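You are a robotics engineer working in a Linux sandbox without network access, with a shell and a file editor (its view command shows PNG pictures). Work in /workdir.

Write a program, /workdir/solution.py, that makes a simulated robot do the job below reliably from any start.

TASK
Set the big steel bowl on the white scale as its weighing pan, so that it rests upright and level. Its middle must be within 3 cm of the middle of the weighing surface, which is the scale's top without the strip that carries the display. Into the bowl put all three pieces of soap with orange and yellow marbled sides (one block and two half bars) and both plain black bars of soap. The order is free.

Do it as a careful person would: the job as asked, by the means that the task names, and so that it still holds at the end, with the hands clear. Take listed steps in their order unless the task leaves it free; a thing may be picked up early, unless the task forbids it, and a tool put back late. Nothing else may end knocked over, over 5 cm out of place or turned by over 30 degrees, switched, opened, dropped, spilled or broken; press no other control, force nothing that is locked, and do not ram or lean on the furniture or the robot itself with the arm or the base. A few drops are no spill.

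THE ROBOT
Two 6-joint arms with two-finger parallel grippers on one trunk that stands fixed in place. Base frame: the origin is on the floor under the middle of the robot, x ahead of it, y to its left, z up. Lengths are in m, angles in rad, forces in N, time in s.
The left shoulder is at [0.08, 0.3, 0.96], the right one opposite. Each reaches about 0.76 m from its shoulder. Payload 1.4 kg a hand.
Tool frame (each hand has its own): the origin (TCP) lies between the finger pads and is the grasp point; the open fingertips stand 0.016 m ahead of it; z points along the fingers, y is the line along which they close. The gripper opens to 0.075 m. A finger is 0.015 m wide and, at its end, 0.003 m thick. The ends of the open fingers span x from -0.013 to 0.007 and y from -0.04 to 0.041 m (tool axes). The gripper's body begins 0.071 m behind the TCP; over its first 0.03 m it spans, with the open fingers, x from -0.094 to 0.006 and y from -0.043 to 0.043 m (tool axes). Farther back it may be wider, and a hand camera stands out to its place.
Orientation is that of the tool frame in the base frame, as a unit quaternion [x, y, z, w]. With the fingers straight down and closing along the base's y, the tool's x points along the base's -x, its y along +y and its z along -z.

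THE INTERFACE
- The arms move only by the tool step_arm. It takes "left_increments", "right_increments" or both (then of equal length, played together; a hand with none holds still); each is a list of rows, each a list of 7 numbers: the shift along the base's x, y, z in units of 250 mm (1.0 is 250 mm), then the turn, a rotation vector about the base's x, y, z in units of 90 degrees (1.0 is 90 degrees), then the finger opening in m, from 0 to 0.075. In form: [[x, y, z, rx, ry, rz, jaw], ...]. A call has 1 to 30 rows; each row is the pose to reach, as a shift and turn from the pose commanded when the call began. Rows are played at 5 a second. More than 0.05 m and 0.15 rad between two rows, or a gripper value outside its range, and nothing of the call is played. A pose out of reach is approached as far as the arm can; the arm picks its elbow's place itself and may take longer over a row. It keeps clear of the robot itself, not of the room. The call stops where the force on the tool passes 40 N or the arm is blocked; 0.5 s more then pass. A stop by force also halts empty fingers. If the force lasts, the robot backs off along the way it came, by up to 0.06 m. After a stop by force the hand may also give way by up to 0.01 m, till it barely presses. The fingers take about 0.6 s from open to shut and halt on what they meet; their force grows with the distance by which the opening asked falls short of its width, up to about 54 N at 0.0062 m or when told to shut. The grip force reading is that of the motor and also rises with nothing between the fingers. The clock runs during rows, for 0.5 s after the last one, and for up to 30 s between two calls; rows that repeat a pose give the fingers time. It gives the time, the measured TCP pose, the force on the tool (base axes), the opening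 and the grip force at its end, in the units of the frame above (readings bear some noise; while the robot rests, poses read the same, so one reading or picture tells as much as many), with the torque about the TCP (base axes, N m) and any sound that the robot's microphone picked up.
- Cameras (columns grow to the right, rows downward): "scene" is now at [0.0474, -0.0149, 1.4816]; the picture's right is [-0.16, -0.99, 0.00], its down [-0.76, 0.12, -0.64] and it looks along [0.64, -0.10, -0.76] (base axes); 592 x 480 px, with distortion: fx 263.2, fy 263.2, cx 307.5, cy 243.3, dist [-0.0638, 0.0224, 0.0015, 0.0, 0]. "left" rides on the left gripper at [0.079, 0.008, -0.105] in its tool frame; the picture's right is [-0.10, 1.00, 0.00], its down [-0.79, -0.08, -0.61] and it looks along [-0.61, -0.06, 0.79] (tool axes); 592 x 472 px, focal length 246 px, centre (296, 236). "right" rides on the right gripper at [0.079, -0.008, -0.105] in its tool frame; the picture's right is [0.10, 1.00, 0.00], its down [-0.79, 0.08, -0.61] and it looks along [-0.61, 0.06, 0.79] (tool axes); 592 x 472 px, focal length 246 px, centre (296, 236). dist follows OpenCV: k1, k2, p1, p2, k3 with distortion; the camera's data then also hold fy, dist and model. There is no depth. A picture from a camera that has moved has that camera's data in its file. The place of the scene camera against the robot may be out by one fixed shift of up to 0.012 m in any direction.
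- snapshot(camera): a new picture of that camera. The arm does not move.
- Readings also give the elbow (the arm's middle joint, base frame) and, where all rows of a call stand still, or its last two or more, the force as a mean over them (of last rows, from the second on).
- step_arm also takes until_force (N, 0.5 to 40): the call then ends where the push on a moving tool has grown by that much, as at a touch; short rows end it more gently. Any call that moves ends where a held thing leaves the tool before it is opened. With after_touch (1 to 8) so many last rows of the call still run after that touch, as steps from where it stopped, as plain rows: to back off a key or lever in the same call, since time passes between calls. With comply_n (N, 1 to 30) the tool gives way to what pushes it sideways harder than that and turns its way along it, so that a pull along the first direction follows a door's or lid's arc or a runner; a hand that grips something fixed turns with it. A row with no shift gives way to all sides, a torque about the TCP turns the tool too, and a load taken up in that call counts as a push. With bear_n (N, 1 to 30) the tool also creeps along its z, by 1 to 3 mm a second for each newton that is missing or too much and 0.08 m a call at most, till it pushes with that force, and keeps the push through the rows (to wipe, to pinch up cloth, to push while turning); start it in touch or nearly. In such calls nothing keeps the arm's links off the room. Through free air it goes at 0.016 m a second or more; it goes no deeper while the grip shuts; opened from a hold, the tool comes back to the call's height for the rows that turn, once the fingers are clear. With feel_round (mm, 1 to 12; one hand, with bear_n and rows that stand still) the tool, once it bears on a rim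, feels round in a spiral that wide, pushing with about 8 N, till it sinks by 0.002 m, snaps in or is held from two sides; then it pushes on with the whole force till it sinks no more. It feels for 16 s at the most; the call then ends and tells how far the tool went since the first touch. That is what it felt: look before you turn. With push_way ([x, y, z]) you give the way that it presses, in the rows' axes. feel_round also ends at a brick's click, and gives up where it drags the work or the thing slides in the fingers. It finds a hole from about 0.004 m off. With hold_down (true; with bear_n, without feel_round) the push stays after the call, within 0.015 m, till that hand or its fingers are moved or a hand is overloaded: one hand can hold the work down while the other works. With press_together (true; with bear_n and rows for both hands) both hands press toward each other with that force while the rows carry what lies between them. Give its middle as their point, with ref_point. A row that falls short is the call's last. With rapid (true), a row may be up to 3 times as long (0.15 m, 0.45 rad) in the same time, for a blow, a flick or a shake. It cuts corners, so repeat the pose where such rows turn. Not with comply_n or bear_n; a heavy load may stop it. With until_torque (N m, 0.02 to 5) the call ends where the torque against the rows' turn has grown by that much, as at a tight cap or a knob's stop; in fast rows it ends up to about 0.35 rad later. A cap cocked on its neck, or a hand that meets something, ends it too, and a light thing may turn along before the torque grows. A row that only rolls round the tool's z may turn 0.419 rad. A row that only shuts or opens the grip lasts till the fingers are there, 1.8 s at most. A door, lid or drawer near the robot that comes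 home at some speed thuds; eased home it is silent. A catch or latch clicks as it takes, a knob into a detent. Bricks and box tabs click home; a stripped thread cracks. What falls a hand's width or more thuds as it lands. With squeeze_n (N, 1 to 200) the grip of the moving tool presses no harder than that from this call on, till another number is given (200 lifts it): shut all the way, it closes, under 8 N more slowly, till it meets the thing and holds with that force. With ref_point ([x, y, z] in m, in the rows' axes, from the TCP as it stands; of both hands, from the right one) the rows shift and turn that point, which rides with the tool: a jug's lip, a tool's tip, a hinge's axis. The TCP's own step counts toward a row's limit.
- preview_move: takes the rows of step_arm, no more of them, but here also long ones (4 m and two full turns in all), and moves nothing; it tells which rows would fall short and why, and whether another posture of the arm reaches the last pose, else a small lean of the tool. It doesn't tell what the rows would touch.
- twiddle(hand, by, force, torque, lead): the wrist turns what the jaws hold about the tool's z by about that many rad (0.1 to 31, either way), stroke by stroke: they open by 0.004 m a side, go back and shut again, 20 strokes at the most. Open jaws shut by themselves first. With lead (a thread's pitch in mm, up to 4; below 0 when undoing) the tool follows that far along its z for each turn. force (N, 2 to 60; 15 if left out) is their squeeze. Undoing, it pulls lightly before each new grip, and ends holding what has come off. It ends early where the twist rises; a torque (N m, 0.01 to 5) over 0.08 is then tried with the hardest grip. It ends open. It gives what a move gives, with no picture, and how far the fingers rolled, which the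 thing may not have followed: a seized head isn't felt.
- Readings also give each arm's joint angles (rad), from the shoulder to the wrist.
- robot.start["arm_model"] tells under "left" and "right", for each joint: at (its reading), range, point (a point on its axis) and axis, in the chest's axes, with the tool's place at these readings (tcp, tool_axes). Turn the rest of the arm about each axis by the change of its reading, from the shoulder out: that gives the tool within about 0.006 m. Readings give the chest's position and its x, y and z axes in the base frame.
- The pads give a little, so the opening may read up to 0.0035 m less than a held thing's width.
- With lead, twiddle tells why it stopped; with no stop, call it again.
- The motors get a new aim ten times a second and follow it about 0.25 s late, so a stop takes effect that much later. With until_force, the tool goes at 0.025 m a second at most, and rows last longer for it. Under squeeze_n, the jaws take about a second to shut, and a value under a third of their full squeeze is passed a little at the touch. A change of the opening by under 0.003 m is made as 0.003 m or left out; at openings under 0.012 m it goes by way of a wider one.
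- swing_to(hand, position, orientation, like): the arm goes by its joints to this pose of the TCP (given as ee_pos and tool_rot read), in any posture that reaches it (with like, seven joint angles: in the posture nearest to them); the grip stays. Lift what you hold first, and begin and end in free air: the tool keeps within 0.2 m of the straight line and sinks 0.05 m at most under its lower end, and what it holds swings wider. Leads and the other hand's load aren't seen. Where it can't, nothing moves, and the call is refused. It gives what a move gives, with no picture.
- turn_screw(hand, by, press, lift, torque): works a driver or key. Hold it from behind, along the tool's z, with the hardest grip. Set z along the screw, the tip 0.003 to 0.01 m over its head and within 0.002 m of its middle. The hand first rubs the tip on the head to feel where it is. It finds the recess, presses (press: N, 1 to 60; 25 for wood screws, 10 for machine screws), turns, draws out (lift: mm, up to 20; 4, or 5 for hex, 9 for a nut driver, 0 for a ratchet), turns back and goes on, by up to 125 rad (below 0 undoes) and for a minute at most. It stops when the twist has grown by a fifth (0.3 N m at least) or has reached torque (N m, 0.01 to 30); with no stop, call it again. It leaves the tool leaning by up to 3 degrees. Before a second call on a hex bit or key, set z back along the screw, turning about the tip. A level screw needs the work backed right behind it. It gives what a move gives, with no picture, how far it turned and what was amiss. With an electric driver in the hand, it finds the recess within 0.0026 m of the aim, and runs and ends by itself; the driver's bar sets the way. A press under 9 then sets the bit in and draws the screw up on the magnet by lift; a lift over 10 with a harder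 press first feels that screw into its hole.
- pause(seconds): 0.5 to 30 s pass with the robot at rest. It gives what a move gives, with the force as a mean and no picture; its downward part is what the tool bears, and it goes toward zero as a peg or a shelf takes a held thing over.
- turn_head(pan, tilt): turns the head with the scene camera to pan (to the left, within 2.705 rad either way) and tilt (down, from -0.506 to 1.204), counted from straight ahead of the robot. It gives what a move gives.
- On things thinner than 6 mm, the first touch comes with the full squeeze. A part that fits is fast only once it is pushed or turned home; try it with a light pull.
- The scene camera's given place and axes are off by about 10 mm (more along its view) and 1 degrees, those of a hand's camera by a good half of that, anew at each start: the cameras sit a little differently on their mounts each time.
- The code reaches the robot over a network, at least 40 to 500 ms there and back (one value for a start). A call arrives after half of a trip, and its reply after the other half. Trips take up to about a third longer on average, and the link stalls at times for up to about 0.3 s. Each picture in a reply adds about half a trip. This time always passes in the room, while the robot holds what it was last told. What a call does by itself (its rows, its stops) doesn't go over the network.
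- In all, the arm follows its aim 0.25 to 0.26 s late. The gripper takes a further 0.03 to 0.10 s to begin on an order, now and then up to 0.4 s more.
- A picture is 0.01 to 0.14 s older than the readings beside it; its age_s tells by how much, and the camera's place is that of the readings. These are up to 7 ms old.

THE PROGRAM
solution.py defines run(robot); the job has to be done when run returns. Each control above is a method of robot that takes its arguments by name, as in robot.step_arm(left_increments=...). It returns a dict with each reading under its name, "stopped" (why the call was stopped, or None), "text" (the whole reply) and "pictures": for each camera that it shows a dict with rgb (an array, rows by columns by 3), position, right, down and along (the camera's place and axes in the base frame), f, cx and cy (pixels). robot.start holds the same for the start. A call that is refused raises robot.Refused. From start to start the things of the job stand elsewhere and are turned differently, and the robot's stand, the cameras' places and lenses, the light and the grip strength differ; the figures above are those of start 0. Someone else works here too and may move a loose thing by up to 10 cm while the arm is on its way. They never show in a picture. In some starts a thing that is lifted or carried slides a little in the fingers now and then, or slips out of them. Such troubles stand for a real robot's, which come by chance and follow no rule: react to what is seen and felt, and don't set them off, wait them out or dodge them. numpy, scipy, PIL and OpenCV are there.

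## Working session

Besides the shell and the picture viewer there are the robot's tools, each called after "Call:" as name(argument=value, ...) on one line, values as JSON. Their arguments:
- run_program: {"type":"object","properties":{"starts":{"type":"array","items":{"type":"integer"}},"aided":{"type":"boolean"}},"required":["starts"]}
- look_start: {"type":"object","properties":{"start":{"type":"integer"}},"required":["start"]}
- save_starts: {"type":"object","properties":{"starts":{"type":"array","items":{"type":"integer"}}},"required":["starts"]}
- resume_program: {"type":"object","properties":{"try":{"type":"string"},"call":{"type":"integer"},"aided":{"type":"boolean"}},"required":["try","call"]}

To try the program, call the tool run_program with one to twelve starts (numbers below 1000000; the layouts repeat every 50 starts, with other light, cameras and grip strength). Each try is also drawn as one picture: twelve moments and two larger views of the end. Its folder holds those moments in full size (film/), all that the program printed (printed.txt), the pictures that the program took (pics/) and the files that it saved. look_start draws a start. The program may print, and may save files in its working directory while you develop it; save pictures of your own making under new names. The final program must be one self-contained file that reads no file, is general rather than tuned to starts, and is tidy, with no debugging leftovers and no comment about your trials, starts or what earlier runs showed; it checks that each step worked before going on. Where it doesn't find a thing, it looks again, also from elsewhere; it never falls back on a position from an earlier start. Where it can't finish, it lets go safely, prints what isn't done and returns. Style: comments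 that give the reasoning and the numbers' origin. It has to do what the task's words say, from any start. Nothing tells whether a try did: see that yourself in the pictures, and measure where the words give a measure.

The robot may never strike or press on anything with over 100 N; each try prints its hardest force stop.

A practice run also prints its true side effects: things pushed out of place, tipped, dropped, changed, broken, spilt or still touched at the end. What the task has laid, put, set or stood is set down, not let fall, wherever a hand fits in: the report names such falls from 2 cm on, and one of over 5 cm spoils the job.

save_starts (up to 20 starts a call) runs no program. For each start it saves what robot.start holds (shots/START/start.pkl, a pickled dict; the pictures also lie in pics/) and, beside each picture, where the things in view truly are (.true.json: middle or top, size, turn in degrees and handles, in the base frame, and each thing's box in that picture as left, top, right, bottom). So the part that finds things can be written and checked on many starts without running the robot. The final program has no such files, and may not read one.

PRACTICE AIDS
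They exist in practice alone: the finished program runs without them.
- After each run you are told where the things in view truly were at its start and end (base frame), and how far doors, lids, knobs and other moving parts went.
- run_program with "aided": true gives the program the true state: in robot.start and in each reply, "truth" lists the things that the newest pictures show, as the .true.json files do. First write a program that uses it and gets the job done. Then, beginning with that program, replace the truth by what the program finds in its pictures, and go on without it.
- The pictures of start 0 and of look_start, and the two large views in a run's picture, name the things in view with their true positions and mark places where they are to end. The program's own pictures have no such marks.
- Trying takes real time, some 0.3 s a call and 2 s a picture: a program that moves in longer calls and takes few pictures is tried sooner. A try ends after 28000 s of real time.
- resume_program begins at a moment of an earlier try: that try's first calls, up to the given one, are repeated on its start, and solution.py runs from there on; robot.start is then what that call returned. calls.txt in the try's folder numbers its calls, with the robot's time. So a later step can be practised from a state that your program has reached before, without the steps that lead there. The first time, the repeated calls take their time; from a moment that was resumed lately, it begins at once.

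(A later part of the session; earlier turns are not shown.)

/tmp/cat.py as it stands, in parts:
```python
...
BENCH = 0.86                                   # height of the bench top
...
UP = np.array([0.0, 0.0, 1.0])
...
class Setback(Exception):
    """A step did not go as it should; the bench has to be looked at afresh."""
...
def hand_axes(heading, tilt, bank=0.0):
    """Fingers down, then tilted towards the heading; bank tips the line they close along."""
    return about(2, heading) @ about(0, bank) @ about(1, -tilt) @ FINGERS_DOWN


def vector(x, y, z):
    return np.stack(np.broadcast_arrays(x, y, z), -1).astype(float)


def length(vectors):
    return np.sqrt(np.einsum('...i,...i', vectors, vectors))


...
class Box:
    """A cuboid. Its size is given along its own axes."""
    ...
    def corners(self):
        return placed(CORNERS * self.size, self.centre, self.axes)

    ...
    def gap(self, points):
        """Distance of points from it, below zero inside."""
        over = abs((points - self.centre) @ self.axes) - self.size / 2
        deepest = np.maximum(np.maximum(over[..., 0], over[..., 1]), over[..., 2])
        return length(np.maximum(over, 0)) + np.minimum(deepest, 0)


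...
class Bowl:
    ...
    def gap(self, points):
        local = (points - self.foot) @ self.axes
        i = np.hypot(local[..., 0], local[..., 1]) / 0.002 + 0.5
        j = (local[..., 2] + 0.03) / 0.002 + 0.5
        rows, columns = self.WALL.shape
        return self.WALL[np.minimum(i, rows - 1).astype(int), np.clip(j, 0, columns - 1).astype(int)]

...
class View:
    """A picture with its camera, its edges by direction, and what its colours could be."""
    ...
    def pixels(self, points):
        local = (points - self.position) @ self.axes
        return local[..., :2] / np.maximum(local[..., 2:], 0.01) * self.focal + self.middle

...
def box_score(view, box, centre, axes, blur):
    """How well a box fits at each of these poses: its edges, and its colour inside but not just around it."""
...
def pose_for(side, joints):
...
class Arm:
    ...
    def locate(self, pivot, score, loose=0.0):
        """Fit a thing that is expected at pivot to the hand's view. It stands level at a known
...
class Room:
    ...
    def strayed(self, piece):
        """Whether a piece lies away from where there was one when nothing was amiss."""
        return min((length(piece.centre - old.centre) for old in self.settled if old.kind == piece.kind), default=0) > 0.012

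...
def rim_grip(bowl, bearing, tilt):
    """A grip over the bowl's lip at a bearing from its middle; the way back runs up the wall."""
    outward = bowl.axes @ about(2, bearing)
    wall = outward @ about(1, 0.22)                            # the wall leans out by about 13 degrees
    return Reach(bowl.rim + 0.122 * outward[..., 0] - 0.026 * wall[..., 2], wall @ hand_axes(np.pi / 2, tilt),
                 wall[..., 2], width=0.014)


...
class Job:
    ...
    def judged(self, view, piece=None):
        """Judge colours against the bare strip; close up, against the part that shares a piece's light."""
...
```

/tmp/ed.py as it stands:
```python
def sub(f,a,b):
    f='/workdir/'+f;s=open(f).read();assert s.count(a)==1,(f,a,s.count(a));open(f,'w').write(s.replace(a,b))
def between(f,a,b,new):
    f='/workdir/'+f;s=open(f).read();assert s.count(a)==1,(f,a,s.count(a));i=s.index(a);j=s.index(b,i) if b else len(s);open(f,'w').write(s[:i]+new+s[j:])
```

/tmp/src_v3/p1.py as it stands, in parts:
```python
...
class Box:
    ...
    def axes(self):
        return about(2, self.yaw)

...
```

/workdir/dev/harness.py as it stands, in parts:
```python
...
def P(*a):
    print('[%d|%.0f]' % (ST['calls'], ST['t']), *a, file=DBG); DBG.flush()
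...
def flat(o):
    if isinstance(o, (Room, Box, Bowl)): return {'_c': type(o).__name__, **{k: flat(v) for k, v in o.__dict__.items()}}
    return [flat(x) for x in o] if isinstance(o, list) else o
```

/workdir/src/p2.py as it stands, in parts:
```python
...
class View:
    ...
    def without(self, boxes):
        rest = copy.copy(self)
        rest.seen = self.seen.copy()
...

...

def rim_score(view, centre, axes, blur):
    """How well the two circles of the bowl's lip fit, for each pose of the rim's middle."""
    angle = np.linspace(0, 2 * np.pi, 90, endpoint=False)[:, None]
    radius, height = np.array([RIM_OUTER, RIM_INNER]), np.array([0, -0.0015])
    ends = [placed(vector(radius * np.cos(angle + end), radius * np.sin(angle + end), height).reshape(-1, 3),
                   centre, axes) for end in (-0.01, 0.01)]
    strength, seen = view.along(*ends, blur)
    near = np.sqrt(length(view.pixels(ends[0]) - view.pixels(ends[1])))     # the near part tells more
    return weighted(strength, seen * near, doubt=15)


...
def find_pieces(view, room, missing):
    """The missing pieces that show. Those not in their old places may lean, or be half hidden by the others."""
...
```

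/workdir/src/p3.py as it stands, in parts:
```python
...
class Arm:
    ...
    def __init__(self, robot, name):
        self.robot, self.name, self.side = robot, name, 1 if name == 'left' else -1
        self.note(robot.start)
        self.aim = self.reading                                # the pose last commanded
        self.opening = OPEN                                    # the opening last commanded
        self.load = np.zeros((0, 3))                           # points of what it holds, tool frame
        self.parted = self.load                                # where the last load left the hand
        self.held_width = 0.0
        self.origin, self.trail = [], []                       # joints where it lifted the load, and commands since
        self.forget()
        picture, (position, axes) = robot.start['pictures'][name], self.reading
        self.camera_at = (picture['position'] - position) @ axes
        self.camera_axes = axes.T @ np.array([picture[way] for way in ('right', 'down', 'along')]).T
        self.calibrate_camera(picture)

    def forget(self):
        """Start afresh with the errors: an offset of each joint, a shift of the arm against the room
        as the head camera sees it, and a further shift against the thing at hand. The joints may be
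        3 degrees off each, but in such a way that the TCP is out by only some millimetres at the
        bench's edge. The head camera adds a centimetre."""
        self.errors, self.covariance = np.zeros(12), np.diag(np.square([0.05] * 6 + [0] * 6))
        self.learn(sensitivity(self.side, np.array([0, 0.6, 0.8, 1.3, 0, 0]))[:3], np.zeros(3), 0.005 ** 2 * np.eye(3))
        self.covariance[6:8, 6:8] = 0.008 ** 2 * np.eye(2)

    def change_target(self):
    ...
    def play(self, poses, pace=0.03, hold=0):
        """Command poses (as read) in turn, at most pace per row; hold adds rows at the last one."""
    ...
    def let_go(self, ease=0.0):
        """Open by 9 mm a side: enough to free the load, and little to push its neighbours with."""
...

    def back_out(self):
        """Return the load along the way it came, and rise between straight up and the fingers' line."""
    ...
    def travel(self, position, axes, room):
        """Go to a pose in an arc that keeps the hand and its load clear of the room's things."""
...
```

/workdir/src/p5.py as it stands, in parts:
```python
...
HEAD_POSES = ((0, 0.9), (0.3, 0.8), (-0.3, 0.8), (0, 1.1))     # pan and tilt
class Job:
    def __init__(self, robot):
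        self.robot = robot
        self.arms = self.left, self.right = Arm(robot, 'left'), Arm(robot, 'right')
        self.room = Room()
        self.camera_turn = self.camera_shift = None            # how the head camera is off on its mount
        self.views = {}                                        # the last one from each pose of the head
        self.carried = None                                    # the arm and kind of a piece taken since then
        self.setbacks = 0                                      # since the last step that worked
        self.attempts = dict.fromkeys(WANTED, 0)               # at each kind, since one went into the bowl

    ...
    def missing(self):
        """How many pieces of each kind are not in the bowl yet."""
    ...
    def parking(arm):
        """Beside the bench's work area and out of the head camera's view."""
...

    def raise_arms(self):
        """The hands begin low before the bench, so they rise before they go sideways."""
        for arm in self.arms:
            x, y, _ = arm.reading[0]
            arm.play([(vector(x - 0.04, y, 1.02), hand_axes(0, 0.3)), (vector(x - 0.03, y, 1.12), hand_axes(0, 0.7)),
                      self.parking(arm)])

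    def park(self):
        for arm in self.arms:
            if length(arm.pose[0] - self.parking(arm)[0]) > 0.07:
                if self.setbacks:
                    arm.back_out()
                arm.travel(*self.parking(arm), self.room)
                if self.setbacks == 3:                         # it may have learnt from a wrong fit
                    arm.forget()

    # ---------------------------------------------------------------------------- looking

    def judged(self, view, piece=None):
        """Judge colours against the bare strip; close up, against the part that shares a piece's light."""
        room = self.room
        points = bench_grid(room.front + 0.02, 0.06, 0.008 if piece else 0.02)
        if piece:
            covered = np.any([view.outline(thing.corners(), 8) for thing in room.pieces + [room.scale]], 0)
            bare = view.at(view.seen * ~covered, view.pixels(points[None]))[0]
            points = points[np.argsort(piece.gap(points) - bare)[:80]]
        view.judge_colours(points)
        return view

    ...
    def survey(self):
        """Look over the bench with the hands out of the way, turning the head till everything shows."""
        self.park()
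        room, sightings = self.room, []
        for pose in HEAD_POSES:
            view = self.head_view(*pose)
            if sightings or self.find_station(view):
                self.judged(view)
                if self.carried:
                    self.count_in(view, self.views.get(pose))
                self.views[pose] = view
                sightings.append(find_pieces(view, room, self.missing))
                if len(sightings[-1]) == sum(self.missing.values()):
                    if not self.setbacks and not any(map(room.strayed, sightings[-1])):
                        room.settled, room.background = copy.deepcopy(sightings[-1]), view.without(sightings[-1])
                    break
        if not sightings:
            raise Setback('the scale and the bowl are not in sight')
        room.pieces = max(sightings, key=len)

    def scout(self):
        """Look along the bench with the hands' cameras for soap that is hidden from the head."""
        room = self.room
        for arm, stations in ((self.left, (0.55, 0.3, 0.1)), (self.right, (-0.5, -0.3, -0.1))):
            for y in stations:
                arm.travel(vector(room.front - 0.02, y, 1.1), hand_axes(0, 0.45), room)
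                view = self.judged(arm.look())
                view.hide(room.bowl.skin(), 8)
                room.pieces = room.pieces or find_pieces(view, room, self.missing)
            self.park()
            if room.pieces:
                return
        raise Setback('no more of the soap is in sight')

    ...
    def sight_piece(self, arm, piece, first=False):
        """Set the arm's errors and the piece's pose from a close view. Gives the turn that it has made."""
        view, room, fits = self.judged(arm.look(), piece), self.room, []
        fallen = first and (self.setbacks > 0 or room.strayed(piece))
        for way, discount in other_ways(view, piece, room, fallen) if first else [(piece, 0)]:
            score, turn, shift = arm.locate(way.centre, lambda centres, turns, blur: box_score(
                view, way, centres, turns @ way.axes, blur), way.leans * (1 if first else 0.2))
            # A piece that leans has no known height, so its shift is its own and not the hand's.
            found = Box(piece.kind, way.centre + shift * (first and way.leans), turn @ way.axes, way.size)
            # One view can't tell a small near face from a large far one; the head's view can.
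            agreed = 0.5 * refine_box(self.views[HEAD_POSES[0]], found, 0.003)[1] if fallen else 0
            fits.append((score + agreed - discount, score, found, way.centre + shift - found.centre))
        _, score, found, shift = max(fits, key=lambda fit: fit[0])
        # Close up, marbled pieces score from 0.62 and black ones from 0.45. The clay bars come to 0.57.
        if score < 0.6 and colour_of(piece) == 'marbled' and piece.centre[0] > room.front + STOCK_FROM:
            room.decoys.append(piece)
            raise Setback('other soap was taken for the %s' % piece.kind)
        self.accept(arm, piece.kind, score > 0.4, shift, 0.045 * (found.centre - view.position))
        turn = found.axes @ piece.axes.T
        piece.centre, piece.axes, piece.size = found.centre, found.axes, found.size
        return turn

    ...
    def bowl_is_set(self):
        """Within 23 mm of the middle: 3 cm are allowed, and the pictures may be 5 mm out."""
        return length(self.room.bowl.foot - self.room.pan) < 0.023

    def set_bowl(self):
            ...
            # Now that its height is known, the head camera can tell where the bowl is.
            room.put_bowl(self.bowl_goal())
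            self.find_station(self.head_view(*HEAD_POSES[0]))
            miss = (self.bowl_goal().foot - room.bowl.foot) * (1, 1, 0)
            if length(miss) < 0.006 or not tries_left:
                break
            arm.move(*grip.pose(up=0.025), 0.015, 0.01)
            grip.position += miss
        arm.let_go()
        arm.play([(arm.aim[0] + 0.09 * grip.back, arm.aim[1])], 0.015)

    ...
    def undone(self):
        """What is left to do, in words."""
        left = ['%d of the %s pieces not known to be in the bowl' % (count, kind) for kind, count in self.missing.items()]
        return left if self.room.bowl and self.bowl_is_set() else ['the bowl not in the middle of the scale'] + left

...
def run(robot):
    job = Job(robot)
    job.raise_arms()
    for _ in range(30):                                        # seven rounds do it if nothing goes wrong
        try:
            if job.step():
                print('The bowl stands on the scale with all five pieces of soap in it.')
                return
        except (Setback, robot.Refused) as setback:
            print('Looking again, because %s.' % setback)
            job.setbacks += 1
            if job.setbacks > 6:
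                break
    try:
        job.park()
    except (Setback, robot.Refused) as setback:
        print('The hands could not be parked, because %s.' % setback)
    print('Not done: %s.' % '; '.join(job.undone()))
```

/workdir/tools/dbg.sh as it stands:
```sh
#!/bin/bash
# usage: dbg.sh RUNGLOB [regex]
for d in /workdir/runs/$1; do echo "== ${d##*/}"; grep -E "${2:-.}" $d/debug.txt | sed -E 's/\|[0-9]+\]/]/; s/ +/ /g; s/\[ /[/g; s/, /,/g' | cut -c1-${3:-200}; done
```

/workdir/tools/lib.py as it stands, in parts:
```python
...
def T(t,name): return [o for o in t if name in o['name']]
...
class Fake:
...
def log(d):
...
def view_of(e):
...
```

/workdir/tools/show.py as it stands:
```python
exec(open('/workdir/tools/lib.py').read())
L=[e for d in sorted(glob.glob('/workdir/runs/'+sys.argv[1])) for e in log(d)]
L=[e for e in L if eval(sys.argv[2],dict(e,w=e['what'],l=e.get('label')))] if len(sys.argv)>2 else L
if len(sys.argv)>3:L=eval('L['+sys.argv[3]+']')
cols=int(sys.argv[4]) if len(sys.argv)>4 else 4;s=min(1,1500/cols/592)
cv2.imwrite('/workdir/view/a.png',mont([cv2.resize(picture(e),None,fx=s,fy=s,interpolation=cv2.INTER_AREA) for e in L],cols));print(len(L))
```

```bash
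cd /workdir; ls runs/023_start26 runs/023_start26/film; sed -n '278,292p' runs/023_start26/calls.txt | cut -c1-200; tools/dbg.sh 023_start36 "SETBACK|SURVEY|truth|GRIP|piece|bowl|took" 210 | sed -n '28,60p'
```

```text
runs/023_start26:
calls.txt
debug.txt
film
film.png
log.pkl
moves.pkl
pics
printed.txt
solution.py

runs/023_start26/film:
00_0s.png
01_37s.png
02_65s.png
03_88s.png
04_133s.png
05_217s.png
06_283s.png
07_390s.png
08_516s.png
09_585s.png
10_665s.png
11_731s.png
278 476.9 s step_arm
279 477.9 s step_arm
280 479.7 s step_arm
281 479.8 s snapshot
282 481.5 s step_arm
283 482.7 s step_arm
284 483.9 s step_arm
285 489.9 s step_arm
286 490.9 s step_arm
287 491.8 s step_arm
288 491.9 s snapshot
289 499.4 s step_arm
290 500.4 s step_arm
291 502.1 s step_arm
292 502.2 s snapshot
[123] GRIP marbled half bar rel [-10 -24 4] p[457 158 920] head 63 tilt 41 bank -7 w 22 50 at [-68 290 916] 67 0.0 back [-0.287 -0.309 0.907] cost 0.077
[125] piece 0.54[-3 -3 2]0 err [-18 38 3] [1. 1.8 -1.3]
[128] piece 0.54[-2 -3 -1]3 err [-17 40 5] [1.1 1.8 -1.2]
[131] piece 0.54[-5 -12 3]-4 err [-16 45 5] [1.1 1.8 -1.1]
[136] took 22
[137] peek took ('mar',[491,163,917],-94.0,8)
[141] bowl 0.42[8 7 7]0 err [-20 20 -5] [1.5 -0.9 -1.3]
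[144] bowl 0.47[2 2 0]1 err [-22 18 -5] [1.4 -1. -1.5]
[161] peek release ('mar',[-4,3,26],-139.0,90) believed [-24 -34 61] bowl ([556,-120,940],-167.0,0)
[169] SURVEY pile 2 bowl [-1 9 0] lack[-23,143,874]90/27 lack[-23,143,900]90/27 half[-68,289,878]73/37
[169] GRIP marbled half bar rel [-7 -24 5] p[460 157 883] head 71 tilt 37 bank -7 w 22 50 at [-68 289 878] 73 0.0 back [-0.232 -0.35 0.908] cost 0.078
[172] piece 0.92[9 -3 3]-3 0.56[10 0 -2]-5 err [-30 25 -3] [0.9 1.9 -1.5]
[174] piece 0.83[3 5 -6]1 err [-31 25 0] [0.8 1.8 -1.5]
[177] piece 0.77[2 6 2]0 err [-32 21 -2] [0.8 1.9 -1.5]
[184] took 21
[185] peek took ('mar',[496,159,881],-91.0,7)
[189] bowl 0.45[2 3 3]-1 err [-20 20 -4] [1.6 -0.4 -1.7]
[205] peek release ('mar',[16,35,59],163.0,7) believed [20 34 57] bowl ([556,-120,940],-167.0,0)
[213] SURVEY pile 3 bowl [-1 9 0] lack[-24,143,874]90/27 lack[-24,143,900]90/27
[213] GRIP black bar rel [0 25 8] p[511 60 908] head -78 tilt 48 bank 0 w 58 75 at [-24 143 900] 90 0.0 back [-0.11 0.496 0.861] cost 0.089
[217] piece 0.77[7 4 -2]-1 err [-27 16 0] [0.2 -1.3 -1.7]
[220] piece 0.72[2 2 0]0 err [-28 15 1] [-0.1 -1.4 -1.7]
[222] piece 0.75[0 -3 3]0 err [-28 18 -2] [-0.1 -1.2 -1.4]
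[230] took 60
[231] peek took ('tar',[543,19,901],-81.0,0)
[238] bowl 0.46[0 1 2]0 err [-20 20 -4] [1.1 -0.5 -1.8]
[255] peek release ('tar',[-1,8,64],-47.0,2) believed [-3 2 65] bowl ([556,-120,940],-167.0,0)
[263] SURVEY pile 4 bowl [-1 9 0] lack[-25,141,874]91/27
[263] GRIP black bar rel [-1 24 7] p[510 56 881] head -79 tilt 46 bank 0 w 58 75 at [-25 141 874] 91 0.0 back [-0.062 0.312 0.948] cost 0.112
[267] piece 0.93[3 -6 -6]-1 0.41[-4 10 10]9 err [-23 19 0] [-0.2 -1.3 -1.7]
[269] piece 0.93[2 -7 -1]0 err [-24 22 -1] [-0.3 -1.3 -1.6]
[271] piece 0.87[0 -5 -1]0 err [-24 23 -1] [-0.5 -1.3 -1.7]
[277] took 58
```

```bash
cd /workdir; python tools/show.py 023_start36 "w=='sight_piece' and 100<call<140" : 3
```

```text
4
```

View /workdir/view/a.png

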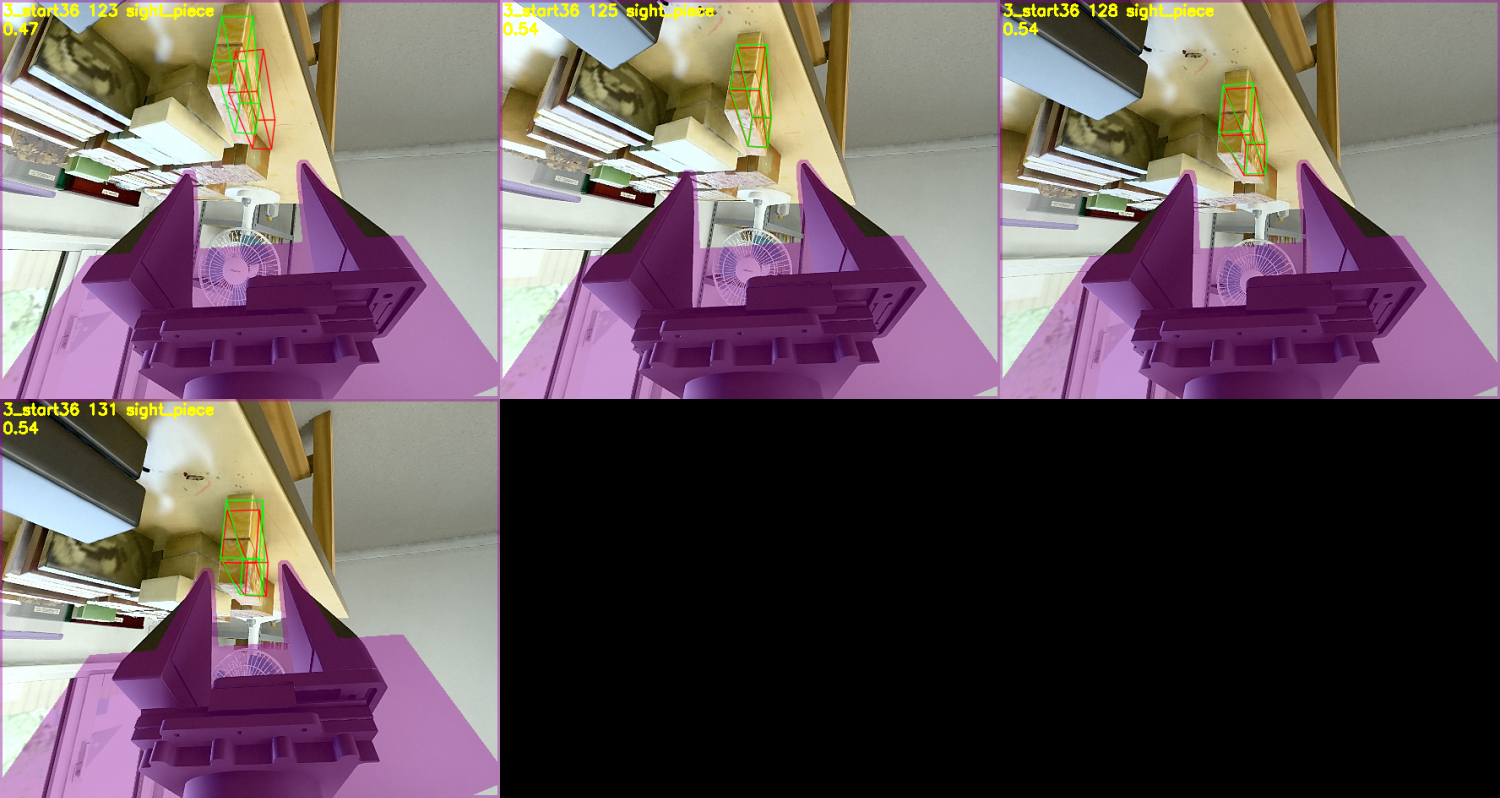

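```bash
cd /workdir; cat > /tmp/c1.py <<'E'
exec(open('/workdir/tools/lib.py').read())
L=log('/workdir/runs/023_start36')
for e in L:
    if e['what']=='sight_piece' and e['call'] in(55,62,123,128,172,217):
        v=view_of(e);pv,sc,tu,sh,(ax,size)=e['fits'][0];b=Box('',pv+sh,ax,size);P=v.pixels(b.corners())
        print(e['call'],'fit',P.min(0).round(),P.max(0).round())
        for o in T(e['truth'],'marbled')+T(e['truth'],'tar'):print('   ',{k:o[k] for k in o if k in('name','box','size','centre','yaw','boxes')})
print(L[3]['truth'][0])
E
python /tmp/c1.py; ls -d runs/* | wc -l; ls -d runs/0[12][0-9]* | sed 's/_.*//' | uniq -c
```

```text
55 fit [238.  79.] [303. 156.]
    {'name': 'marbled soap half bar', 'centre': [0.496, 0.16, 0.916], 'size': [0.093, 0.052, 0.038], 'yaw': -90.0}
    {'name': 'marbled soap half bar', 'centre': [0.495, 0.159, 0.879], 'size': [0.094, 0.051, 0.039], 'yaw': -90.0}
    {'name': 'marbled soap bar', 'centre': [0.499, 0.328, 0.904], 'size': [0.049, 0.056, 0.089], 'yaw': 17.0}
    {'name': 'tar soap bar', 'centre': [0.54, 0.017, 0.9], 'size': [0.089, 0.06, 0.027], 'yaw': -90.0}
    {'name': 'tar soap bar', 'centre': [0.536, 0.011, 0.873], 'size': [0.088, 0.058, 0.027], 'yaw': -90.0}
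62 fit [249.  75.] [309. 149.]
    {'name': 'marbled soap half bar', 'centre': [0.496, 0.16, 0.916], 'size': [0.093, 0.052, 0.038], 'yaw': -90.0}
    {'name': 'marbled soap half bar', 'centre': [0.495, 0.159, 0.879], 'size': [0.094, 0.051, 0.039], 'yaw': -90.0}
    {'name': 'marbled soap bar', 'centre': [0.499, 0.328, 0.904], 'size': [0.049, 0.056, 0.089], 'yaw': 17.0}
    {'name': 'tar soap bar', 'centre': [0.54, 0.017, 0.9], 'size': [0.089, 0.06, 0.027], 'yaw': -90.0}
    {'name': 'tar soap bar', 'centre': [0.536, 0.011, 0.873], 'size': [0.088, 0.058, 0.027], 'yaw': -90.0}
123 fit [252.  19.] [307. 158.]
    {'name': 'marbled soap half bar', 'centre': [0.496, 0.16, 0.916], 'size': [0.093, 0.052, 0.038], 'yaw': -90.0}
    {'name': 'marbled soap half bar', 'centre': [0.495, 0.159, 0.879], 'size': [0.094, 0.051, 0.039], 'yaw': -90.0}
    {'name': 'marbled soap bar', 'centre': [0.552, -0.117, 0.904], 'size': [0.049, 0.056, 0.089], 'yaw': -139.0}
    {'name': 'tar soap bar', 'centre': [0.54, 0.017, 0.9], 'size': [0.089, 0.06, 0.027], 'yaw': -90.0}
    {'name': 'tar soap bar', 'centre': [0.536, 0.011, 0.873], 'size': [0.088, 0.058, 0.027], 'yaw': -90.0}
128 fit [258.  97.] [316. 205.]
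    {'name': 'marbled soap half bar', 'centre': [0.496, 0.16, 0.916], 'size': [0.093, 0.052, 0.038], 'yaw': -90.0}
    {'name': 'marbled soap half bar', 'centre': [0.495, 0.159, 0.879], 'size': [0.094, 0.051, 0.039], 'yaw': -90.0}
    {'name': 'marbled soap bar', 'centre': [0.552, -0.117, 0.904], 'size': [0.049, 0.056, 0.089], 'yaw': -139.0}
    {'name': 'tar soap bar', 'centre': [0.54, 0.017, 0.9], 'size': [0.089, 0.06, 0.027], 'yaw': -90.0}
    {'name': 'tar soap bar', 'centre': [0.536, 0.011, 0.873], 'size': [0.088, 0.058, 0.027], 'yaw': -90.0}
172 fit [261.  69.] [305. 184.]
    {'name': 'marbled soap half bar', 'centre': [0.541, -0.164, 0.909], 'size': [0.093, 0.052, 0.038], 'yaw': 148.0}
    {'name': 'marbled soap half bar', 'centre': [0.495, 0.159, 0.879], 'size': [0.094, 0.051, 0.039], 'yaw': -90.0}
    {'name': 'marbled soap bar', 'centre': [0.553, -0.117, 0.904], 'size': [0.049, 0.056, 0.089], 'yaw': -138.0}
    {'name': 'tar soap bar', 'centre': [0.54, 0.017, 0.9], 'size': [0.089, 0.06, 0.027], 'yaw': -90.0}
    {'name': 'tar soap bar', 'centre': [0.536, 0.011, 0.873], 'size': [0.088, 0.058, 0.027], 'yaw': -90.0}
217 fit [254.  49.] [350. 154.]
    {'name': 'marbled soap half bar', 'centre': [0.541, -0.164, 0.909], 'size': [0.093, 0.052, 0.038], 'yaw': 148.0}
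    {'name': 'marbled soap half bar', 'centre': [0.574, -0.093, 0.909], 'size': [0.094, 0.051, 0.039], 'yaw': 154.0}
    {'name': 'marbled soap bar', 'centre': [0.553, -0.118, 0.904], 'size': [0.049, 0.056, 0.089], 'yaw': -137.0}
    {'name': 'tar soap bar', 'centre': [0.54, 0.017, 0.9], 'size': [0.089, 0.06, 0.027], 'yaw': -90.0}
    {'name': 'tar soap bar', 'centre': [0.536, 0.011, 0.873], 'size': [0.088, 0.058, 0.027], 'yaw': -90.0}
{'name': 'steel mixing bowl', 'centre': [0.573, -0.456, 0.922], 'size': [0.26, 0.256, 0.125], 'yaw': -173.0, 'tilt': 0, 'foot_top_z': [0.86, 0.985]}
72
      1 runs/010
      1 runs/011
     12 runs/012
      1 runs/013
      1 runs/014
      4 runs/015
      3 runs/016
      8 runs/017
      3 runs/018
      4 runs/019
     10 runs/020
      6 runs/021
      4 runs/022
      5 runs/023
```

```bash
cd /workdir; ls runs/023_start36/pics | head; ls runs/023_start36/pics | wc -l; ls runs/023_start36/pics/*true* 2>/dev/null | head -3; du -sh runs; df -h /workdir | tail -1
```

```text
000_left.json
000_left.png
000_right.json
000_right.png
000_scene.json
000_scene.png
005_scene.json
005_scene.png
013_right.json
013_right.png
114
4.2G	runs
/dev/vda        252G  5.8G   76G   8% /
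```

```bash
cd /workdir; cat > /tmp/c2.py <<'E'
exec(open('/workdir/tools/lib.py').read())
rows=[];seen=set()
for d in sorted(glob.glob('/workdir/runs/02[0-3]*')+glob.glob('/workdir/runs/01[789]*'))[::-1]:
    n=int(d.split('start')[1])
    if n in seen:continue
    try:L=log(d)
    except Exception as x:continue
    S=[e for e in L if e['what']=='survey']
    if not S or not S[0]['truth']:continue
    seen.add(n);t=S[0]['truth'];r=S[0]['room']
    hb=r.bowl.foot-T(t,'bowl')[0]['centre'];hp=r.pan-T(t,'pan')[0]['top']
    blk=[p for p in r.pieces if p.kind=='marbled block'];hk=blk[0].centre-[o for o in t if o['name']=='marbled soap bar'][0]['centre'] if blk else np.zeros(3)
    R=[e for e in L if e['what']=='sight_bowl' and e['arm']=='right']
    e=R[min(1,len(R)-1)];er=e['pose'][0]-e['fits'][0][3]-e['reading'][0]
    Lf=[e for e in L if e['what']=='sight_piece' and e['piece'].kind=='marbled block']
    e=Lf[-1];el=e['pose'][0]-e['fits'][0][3]-e['reading'][0]
    Lb=[e for e in L if e['what']=='sight_bowl' and e['arm']=='left']
    e=Lb[0];eb=e['pose'][0]-e['fits'][0][3]-e['reading'][0]
    rows.append(np.r_[n,1e3*np.r_[hb[:2],hp[:2],hk[:2],er,el,eb]])
X=np.array(rows);np.set_printoptions(precision=0)
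print('n  head:bowl pan block | right err | left err block | left err bowl');print(X.round().astype(int))
np.set_printoptions(precision=1);print(X.mean(0),X.std(0))
print('true arm err right',(X[:,7:9]-X[:,1:3]).mean(0),(X[:,7:9]-X[:,1:3]).std(0),'left',(X[:,10:12]-X[:,5:7]).mean(0),(X[:,10:12]-X[:,5:7]).std(0),'left bowl',(X[:,13:15]-X[:,3:5]).mean(0),(X[:,13:15]-X[:,3:5]).std(0))
for k in(0,.5,.7,.85,1):print(k,np.sqrt(np.square(X[:,10:12]-k*X[:,7:9]).mean(0)),np.sqrt(np.square(X[:,13:15]-k*X[:,7:9]).mean(0)))
E
python /tmp/c2.py
```

```text
Traceback (most recent call last):
  File "/tmp/c2.py", line 19, in <module>
    rows.append(np.r_[n,1e3*np.r_[hb[:2],hp[:2],hk[:2],er,el,eb]])
                            ~~~~~^^^^^^^^^^^^^^^^^^^^^^^^^^^^^^^
ValueError: all the input arrays must have same number of dimensions, but the array at index 0 has 1 dimension(s) and the array at index 3 has 2 dimension(s)
```

```bash
cd /workdir; sed -i "s#+glob.glob('/workdir/runs/01\[789\]\*')##" /tmp/c2.py; python /tmp/c2.py
```

```text
n  head:bowl pan block | right err | left err block | left err bowl
[[ 36 -18  19 -27  22 -28  24 -24  21  -1 -30  24  -1 -21  18  -4]
 [ 34 -10  -1 -12   2  -8   3  -9  -6   4  -8   3  15  -9   1  -1]
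 [ 33 -21  -5 -23  -2 -18  -3 -18   2 -15 -18   3   8 -27  -7   3]
 [ 27  -5  -1  -6   3  -3   7 -10  -4  10  -1   4   1  -2  10 -10]
 [ 26 -20   6 -17   8 -17   5 -19   2   6 -14  11   7 -25   2  12]
 [ 35  -8 -10  -8 -12  -6 -13 -11 -10  -1  -7  -7   5 -11 -12  -1]
 [ 32   2  -9   0  -4   4  -1   7  -8  -4  16   2   4  -1  -3  -5]
 [ 31  -6   6  -8   8  -5  11 -18   1   1  -5   6 -26  -1   9 -10]
 [ 30 -16   7 -18   9 -13  15 -22   0   8 -17  13  -5 -12   7  -4]
 [ 29 -25  18 -28  19 -25  22 -32  14   4 -25  18   0 -27  16   2]
 [ 28 -24   1 -26   5 -24  10 -22  -2   1 -23   8   0 -22   9  -5]
 [ 25 -15  15 -17  14 -14  12 -14  21  -5 -15  10   0 -17  10   0]
 [ 24   0  -3   0   1   5   7  -6  -3   1  -3   1  -2   2  -2   3]
 [ 23  -1   6  -6   9  -6  13  -1   7  -5  -6   7  -8   3  18 -18]
 [ 22  -4  10  -6  10  -6  12  -5  15 -18  -3  11   2  -3  11  -2]
 [ 21  -8  -4  -9  -1  -6   2 -12  -7   1  -7  -2   1 -14  -7   9]
 [ 19 -10 -11 -14  -5 -10   3  -9 -10  -6 -14   7   3 -17 -11   4]
 [ 18 -21  16 -23  17 -17  24 -20  21  -4 -21  17  -3 -17  17  -8]
 [ 16  -2   3  -7   7  -9  10   5   3   3 -15  18   8 -10   3   6]
 [ 14 -10   3 -12   3 -10   5 -14   6   0  -8  14   6 -14   2   0]
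 [ 13 -25  -6 -28  -3 -24   1 -18  -4  -7 -23  -2  -5 -21   4 -15]
 [ 12  -5   7  -5  10  -1  14  -8   5   9  -3  13  -4  -1  15  -8]]
[ 24.9 -11.5   3.  -13.6   5.5 -10.8   8.3 -12.8   2.9  -0.7 -11.3   8.2   0.2 -12.2   5.   -2.4] [ 7.2  8.4  8.7  9.   8.1  8.9  8.6  9.2  9.8  6.9 10.1  7.5  7.6  9.3  9.2  7.1]
true arm err right [-1.4 -0.1] [4.7 3.9] left [-0.4 -0.2] [3.8 4.7] left bowl [ 1.4 -0.5] [4.6 4.3]
0 [15.1 11.1] [15.4 10.5]
0.5 [8.8 8.3] [9.1 7.3]
0.7 [7.2 7.9] [7.4 6.8]
0.85 [6.7 7.9] [6.9 6.8]
1 [7.1 8.3] [7.2 7.1]
```

```bash
cd /workdir; cat > /tmp/c3.py <<'E'
exec(open('/workdir/tools/lib.py').read())
import re
rows=[];seen=set()
for d in sorted(glob.glob('/workdir/runs/02[0-3]*'))[::-1]:
    n=int(d.split('start')[1])
    if n in seen:continue
    L=log(d);seen.add(n);M,PL=pickle.load(open(d+'/moves.pkl','rb'))
    take,put,tilt=np.radians([float(x) for x in re.search(r'CARRY \[(.*)\]',open(d+'/debug.txt').read()).group(1).split()])
    S=[e for e in L if e['what']=='survey'];k=[i for i,e in enumerate(S) if i and e.get('label')!='held'][0];h=S[k-1]
    p=[p for p in PL if p[5]<=h['call'] and p[0]==-1][-1];reading=pose_for(-1,p[2])[0]
    est=rim_grip(h['room'].bowl,put,tilt).position-reading
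    t=S[0]['truth'];r=S[0]['room'];hp=r.pan-T(t,'pan')[0]['top']
    e=[e for e in L if e['what']=='sight_piece' and e['piece'].kind=='marbled block'][-1];el=e['pose'][0]-e['fits'][0][3]-e['reading'][0]
    rows.append(np.r_[n,1e3*np.r_[hp[:2],est[:2],el[:2]],k-1])
X=np.array(rows);print(X.round().astype(int).T)
print((X[:,3:5]-X[:,1:3]).mean(0),(X[:,3:5]-X[:,1:3]).std(0),(X[:,3:5]-X[:,5:7]).mean(0),(X[:,3:5]-X[:,5:7]).std(0))
E
python /tmp/c3.py
```

```text
[[ 36  34  33  27  26  35  32  31  30  29  28  25  24  23  22  21  19  18  16  14  13  12]
 [-27 -12 -23  -6 -17  -8   0  -8 -18 -28 -26 -17   0  -6  -6  -9 -14 -23  -7 -12 -28  -5]
 [ 22   2  -2   3   8 -12  -4   8   9  19   5  14   1   9  10  -1  -5  17   7   3  -3  10]
 [-28  -8 -21 -13 -17 -13 322 237 -20 282 -25 -15  -2  -5 321 -13 310 -20  -4 -12 -28 -13]
 [ 24   5  -4  10  15  -7  52  12  14 -36   6  13   3  14  15   2 112  19   8   3  -1  17]
 [-30  -8 -18  -1 -14  -7  16  -5 -17 -25 -23 -15  -3  -6  -3  -7 -14 -21 -15  -8 -23  -3]
 [ 24   3   3   4  11  -7   2   6  13  18   8  10   1   7  11  -2   7  17  18  14  -2  13]
 [  1   2   1   2   2   1   0   0   2   0   2   1   2   2   0   2   0   1   3   1   2   2]]
[68.74   8.007] [129.123  29.358] [66.412  5.345] [127.769  27.279]
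```

```bash
cd /workdir; cat > /tmp/c4.py <<'E'
exec(open('/workdir/tools/lib.py').read())
from collections import defaultdict
R=defaultdict(list);keep=[]
for d in sorted(glob.glob('/workdir/runs/02[0-3]*')):
    L=log(d);prev=None;k=0
    for e in L:
        if e['what']=='sight_piece':
            k=k+1 if prev=='sight_piece' else 0
            p=e['piece'];v=View.__new__(View);v.position,v.axes=e['position'],e['axes'];v.focal=np.array([e['pic']['f']]*2);v.middle=np.array([e['pic']['cx'],e['pic']['cy']])
            C=p.corners()+e['fits'][0][3];C0=C.copy();C0[C0[:,2]<p.centre[2],2]=BENCH
            tilt=np.degrees(np.arccos(-e['pose'][1][2,2]))
            R[(p.kind,int(p.bottom>.875),min(k,2))].append((v.pixels(C)[:,1].min(),v.pixels(C0)[:,1].min(),tilt,e['fits'][0][1]))
            e['k']=k;keep.append(e)
        prev=e['what']
for k in sorted(R):
    X=np.array(R[k]);print(k,len(X),'top px',np.percentile(X[:,0],[0,20,50]).round(),'foot',np.percentile(X[:,1],[0,20,50]).round(),'tilt',np.percentile(X[:,2],[0,50,100]).round(),'score',np.percentile(X[:,3],[0,10,50]).round(2))
for e in keep:e['room']=flat(e['room']) if 0 else e['room']
E
python /tmp/c4.py
```

```text
('black bar', 0, 0) 27 top px [27. 44. 52.] foot [35. 51. 58.] tilt [20. 43. 48.] score [0.69 0.77 0.94]
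('black bar', 0, 1) 27 top px [72. 88. 98.] foot [78. 92. 98.] tilt [18. 43. 48.] score [0.63 0.81 0.93]
('black bar', 0, 2) 27 top px [112. 127. 134.] foot [113. 128. 135.] tilt [17. 43. 48.] score [0.56 0.61 0.87]
('black bar', 1, 0) 27 top px [29. 41. 50.] foot [-8. -4. 12.] tilt [40. 45. 53.] score [0.56 0.62 0.75]
('black bar', 1, 1) 27 top px [ 38.  90. 100.] foot [-24.  50.  58.] tilt [40. 46. 58.] score [0.52 0.56 0.72]
('black bar', 1, 2) 30 top px [104. 129. 137.] foot [55. 83. 91.] tilt [40. 47. 56.] score [0.51 0.53 0.71]
('marbled block', 0, 0) 38 top px [-32.  76. 129.] foot [-25.  78. 129.] tilt [10. 16. 45.] score [0.45 0.62 0.84]
('marbled block', 0, 1) 36 top px [ 14.  57. 145.] foot [ 30.  47. 145.] tilt [ 4. 24. 49.] score [0.26 0.37 0.83]
('marbled block', 0, 2) 34 top px [ 46.  71. 155.] foot [ 46.  70. 155.] tilt [11. 17. 45.] score [0.43 0.72 0.82]
('marbled block', 1, 1) 1 top px [49. 49. 49.] foot [17. 17. 17.] tilt [47. 47. 47.] score [0.49 0.49 0.49]
('marbled half bar', 0, 0) 33 top px [ 0. 64. 70.] foot [-4. 65. 72.] tilt [ 8. 40. 50.] score [0.4  0.69 0.87]
('marbled half bar', 0, 1) 32 top px [ 26.  83. 113.] foot [ 25.  82. 114.] tilt [16. 41. 46.] score [0.61 0.63 0.84]
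('marbled half bar', 0, 2) 34 top px [ 28. 131. 142.] foot [ 29. 130. 143.] tilt [16. 40. 49.] score [0.5  0.61 0.78]
('marbled half bar', 1, 0) 28 top px [17. 63. 73.] foot [-22.  21.  32.] tilt [16. 41. 42.] score [0.47 0.66 0.76]
('marbled half bar', 1, 1) 28 top px [  5.  98. 115.] foot [-109.   55.   73.] tilt [15. 41. 63.] score [0.45 0.58 0.76]
('marbled half bar', 1, 2) 31 top px [ 66. 134. 143.] foot [48. 73. 91.] tilt [15. 41. 42.] score [0.54 0.55 0.73]
```

```bash
cd /workdir; cat > /tmp/c5.py <<'E'
import os;os.environ['OMP_NUM_THREADS']='1'
exec(open('/workdir/tools/lib.py').read())
cv2.setNumThreads(1)
from multiprocessing import Pool
job=Job(Fake(0))
class FA(Arm):
    def __init__(s,e,d):s._p=e['pose'];s._d=d
    pose=property(lambda s:s._p);doubt=property(lambda s:s._d)
def work(d):
    L=log(d);out=[];prev=None;k=0;looks=[]
    for e in L:
        if e['what']=='sight_piece':
            k=k+1 if prev=='sight_piece' else 0;e['k']=k
            if e['arm']=='left' and not e['room'].strayed(e['piece']) and not e['piece'].leans and len(e['fits'])<3:looks.append(e)
        prev=e['what']
    ref=np.median([e['pose'][0]-e['fits'][0][3]-e['reading'][0] for e in looks],0)
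    for e in looks:
        p=e['piece'];room=job.room=e['room']
        under=[o for o in room.pieces if o.gap(p.centre-UP*(p.size[2]/2+.005))<0]
        if not under:continue
        v=job.judged(view_of(e),p);arm=FA(e,np.r_[[.008,.008,.005] if e['k']==0 else [.004,.004,.003],0,0,0])
        drop=UP*under[0].size[2]/2;stack=Box(p.kind,p.centre-drop,p.axes,p.size+2*drop)
        s0=lambda c,t,b:box_score(v,p,c,t@p.axes,b)
        s1=lambda c,t,b:box_score(v,stack,c-t@drop,t@p.axes,b)
        res=[]
        for f in(s0,lambda *a:.5*(s0(*a)+s1(*a))):
            sc,tu,sh=arm.locate(p.centre,f);res.append(np.r_[sc,1e3*(e['pose'][0]-sh-e['reading'][0]-ref),np.degrees(np.arctan2(*(tu@p.axes)[1::-1,0]))%180])
        out.append((d[-11:],e['call'],p.kind,e['k'],res))
    return out
with Pool(2) as P:R=[r for o in P.map(work,sorted(glob.glob('/workdir/runs/02[013]*'))) for r in o]
pickle.dump(R,open('/tmp/c5.pkl','wb'))
for kind in('marbled half bar','black bar'):
    for i in range(2):
        X=np.array([r[4][i] for r in R if r[2]==kind]);print(kind,i,len(X),'score',np.percentile(X[:,0],[0,10,50]).round(2),'err',np.percentile(length(X[:,1:3]),[50,90,97,100]).round(),'mean',X[:,1:].mean(0).round(1),'sd',X[:,1:].std(0).round(1))
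for r in R:
    if max(length(x[1:3]) for x in r[4])>12:print(r[:4],*[np.r_[x[0]*100,x[1:]].round().astype(int) for x in r[4]])
E
time python /tmp/c5.py
```

```text
marbled half bar 0 67 score [0.48 0.6  0.74] err [ 4. 10. 19. 31.] mean [-1.2 -1.6  1.2 70.8] sd [3.6 6.4 3.7 1.7]
marbled half bar 1 67 score [0.53 0.63 0.75] err [ 4.  9. 12. 18.] mean [-1.4 -1.2  0.3 70.8] sd [2.6 4.7 3.1 1.4]
black bar 0 68 score [0.66 0.71 0.78] err [ 3.  9. 11. 16.] mean [ 0.3 -3.4 -1.3 90.2] sd [2.3 3.7 2.  2.2]
black bar 1 68 score [0.69 0.71 0.79] err [ 4.  9. 10. 13.] mean [ 0.2 -2.9 -1.  90.3] sd [2.3 3.9 1.9 2.2]
('020_start13', 111, 'marbled half bar', 1) [69 -6  1  5 72] [70  1 14 -2 70]
('020_start23', 197, 'black bar', 0) [ 89   2 -15  -6  90] [ 89   1 -10  -4  90]
('020_start23', 200, 'black bar', 1) [ 85  -1 -13  -3  90] [ 88  -1 -13  -3  90]
('023_start26', 168, 'marbled half bar', 1) [ 74  -7 -17   4  66] [ 70  -6 -16   4  66]
('023_start26', 172, 'marbled half bar', 2) [ 71  -7 -18   4  65] [67 -1 -9  1 65]
('023_start36', 123, 'marbled half bar', 0) [48  6 11  4 67] [63 -5 -1 -1 71]
('023_start36', 125, 'marbled half bar', 1) [54 10 15  1 67] [63 -6 -3  0 72]
('023_start36', 128, 'marbled half bar', 2) [54 10 16  4 70] [64 -7 -4  0 73]
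('023_start36', 131, 'marbled half bar', 3) [53 14 27  2 66] [55 -7 -6 -2 73]
real	1m46.504s
user	3m12.485s
sys	0m0.895s
```

```bash
cd /workdir; cp -r src /tmp/src_v5; cat > /tmp/e1.py <<'E'
exec(open('/tmp/ed.py').read())
sub('src/p3.py',"""        self.forget()
        picture,""","""        self.head_error = np.zeros(2), 0.013                   # of the head camera in x and y, and its doubt
        self.forget()
        picture,""")
sub('src/p3.py',"""        bench's edge. The head camera adds a centimetre.\"\"\"""","""        bench's edge.\"\"\"""")
sub('src/p3.py',"""        self.covariance[6:8, 6:8] = 0.008 ** 2 * np.eye(2)
""","""        self.errors[6:8], self.covariance[6:8, 6:8] = self.head_error[0], self.head_error[1] ** 2 * np.eye(2)
""")
between('src/p5.py',"    def raise_arms(self):","    # ---------------------------------------------------------------------------- looking",'''    def park(self):
        for arm in self.arms:
            if length(arm.pose[0] - self.parking(arm)[0]) < 0.07:
                continue
            if self.room.bowl is None:                         # the hands begin low before the bench, and rise first
                x, y, _ = arm.reading[0]
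                arm.play([(vector(x - 0.04, y, 1.02), hand_axes(0, 0.3)), (vector(x - 0.03, y, 1.12), hand_axes(0, 0.7)),
                          self.parking(arm)])
                continue
            if self.setbacks:
                arm.back_out()
            arm.travel(*self.parking(arm), self.room)
            if self.setbacks:                                  # it may have learnt from a wrong fit
                arm.forget()

''')
sub('src/p5.py',"    job.raise_arms()\n","")
sub('src/p5.py',"""        self.carried = None  ""","""        self.overview = None                                   # the one in which the pieces were found
        self.carried = None  """)
between('src/p5.py',"                sightings.append(find_pieces(view, room, self.missing))","    def scout(self):",'''                pieces = find_pieces(view, room, self.missing)
                sightings.append((pieces, view))
                if len(pieces) == sum(self.missing.values()):
                    if not self.setbacks and not any(map(room.strayed, pieces)):
                        room.settled, room.background = copy.deepcopy(pieces), view.without(pieces)
                    break
        if not sightings:
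            raise Setback('the scale and the bowl are not in sight')
        room.pieces, self.overview = max(sightings, key=lambda sighting: len(sighting[0]))

''')
sub('src/p5.py',"self.views[HEAD_POSES[0]], found","self.overview, found")
sub('src/p5.py',"""            score, turn, shift = arm.locate(way.centre, lambda centres, turns, blur: box_score(
                view, way, centres, turns @ way.axes, blur), way.leans * (1 if first else 0.2))
""","""            below = 0 if room.strayed(way) else way.bottom - BENCH
            score, turn, shift = arm.locate(way.centre, lambda centres, turns, blur: stack_score(
                view, way, below, centres, turns @ way.axes, blur), way.leans * (1 if first else 0.2))
""")
sub('src/p2.py',"def rim_score(",'''def stack_score(view, box, below, centre, axes, blur):
    """The same for a box that lies on its like, of height below. The seam between them hardly shows."""
    score = box_score(view, box, centre, axes, blur)
    if below < 0.01:
        return score
    stack = Box(box.kind, box.centre, box.axes, box.size + below * UP)
    return (score + box_score(view, stack, centre - below / 2 * axes[..., 2], axes, blur)) / 2


def rim_score(''')
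sub('src/p5.py',"""        arm.let_go()
        arm.play([(arm.aim[0] + 0.09""","""        # That camera sees the bowl in a hand whose reading is good to 5 mm, which shows its own error.
        for each in self.arms:
            each.head_error = (rim_grip(room.bowl, put, tilt).position - arm.reading[0])[:2], 0.005
        self.left.forget()
        arm.let_go()
        arm.play([(arm.aim[0] + 0.09""")
sub('src/p5.py',"return left if self.room.bowl and self.bowl_is_set()","return left if self.bowl_is_set()")
sub('src/p5.py',"        return length(self.room.bowl.foot - self.room.pan) < 0.023","        room = self.room\n        return bool(room.scale and room.bowl) and length(room.bowl.foot - room.pan) < 0.023")
E
python /tmp/e1.py; cat /tmp/b1.py
```

```text
exec(open('/workdir/tools/lib.py').read())
runs=sys.argv[1].split(',');S_=700;ims=[]
for c,run in enumerate(runs):
    im=np.full((380,430,3),255,np.uint8)
    def line(u,v,row,col,dots=False):
        P=np.c_[(np.array(u)+.5)*S_,(0.06-np.array(v))*S_ if row==0 else 370-np.array(v)*S_].astype(np.int32);cv2.polylines(im,[P],False,col,1,cv2.LINE_AA)
        if dots:[cv2.circle(im,tuple(map(int,p)),2,col,-1) for p in P]
    L=log('/workdir/runs/'+run)
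    S=[e for e in L if e['what']=='survey' and 'label' not in e and length(e['room'].bowl.foot-e['room'].pan)<.03 and e['room'].pieces]
    job=Job(Fake(0));arm=job.left
    for k,e in enumerate(S):
        room=job.room=e['room'];piece=job.next_piece();arm.load=np.zeros((0,3))
        g=plan_transfer(arm,room,piece);room.pieces.remove(piece)
        arm.load=(piece.skin()-g.position)@g.axes;arm.width=arm.held_width=g.width;arm.opening=0
        P=[g.pose(),plan_lift(arm,room,g)];arm.joints=arm.joints_at(*P[-1])[0]
        lay=plan_lay(arm,room,arm.load,g.width);lowest=placed(arm.load,*lay.pose())[:,2].min()
        above=arm.eased(*lay.pose((room.bowl.foot[2]+RIM_HEIGHT+0.02-lowest)/lay.back[2]))
        arm.play=lambda poses,*a,**k:P.extend(poses)
        t=time.time();arm.travel(*above,room);t=time.time()-t
        X=np.array([placed(arm.load,*p) for p in P])-room.pan*(1,1,0)-UP*BENCH
        col=[(0,0,255),(0,160,255),(0,180,0),(255,0,0),(160,0,160),(0,0,0),(0,0,0)][k]
        m=X.mean(1);line(-m[:,1],m[:,0],0,col,1);line(-m[:,1],X[:,:,2].min(1),1,col,1)
        gaps=[room.gap(placed(arm.load,*p)).min() for p in P[1:]];B=[arm.body(*p,g.width) for p in P[1:]]
        print(run,piece.kind,'t %.1f len %.0f'%(t,1000*length(np.diff(m,axis=0)).sum()),'mingap %.0f %.0f'%(1000*min(gaps),1000*min((room.gap(p)-r).min() for p,r in B)),"lift",np.round(1000*(P[1][0]-P[0][0])),np.round(1000*np.array(gaps[::2])).astype(int))
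    a=np.linspace(0,7,99);b=room.bowl.foot-room.pan;K=(0,0,0)
    line(-b[1]+.129*np.cos(a),b[0]+.129*np.sin(a),0,K);line([-.5,.1],[-.114]*2,0,K);line([-.5,-.25,-.25,-.17],[-.016,-.016,.02,.02],0,K);line(-BOWL_R-b[1],BOWL_Z+.018,1,K)
    for z in(0,.1,.2):line([-.5,.1],[z,z],1,(200,200,200))
    ims.append(im)
cv2.imwrite('/workdir/view/a.png',np.hstack(ims))
```

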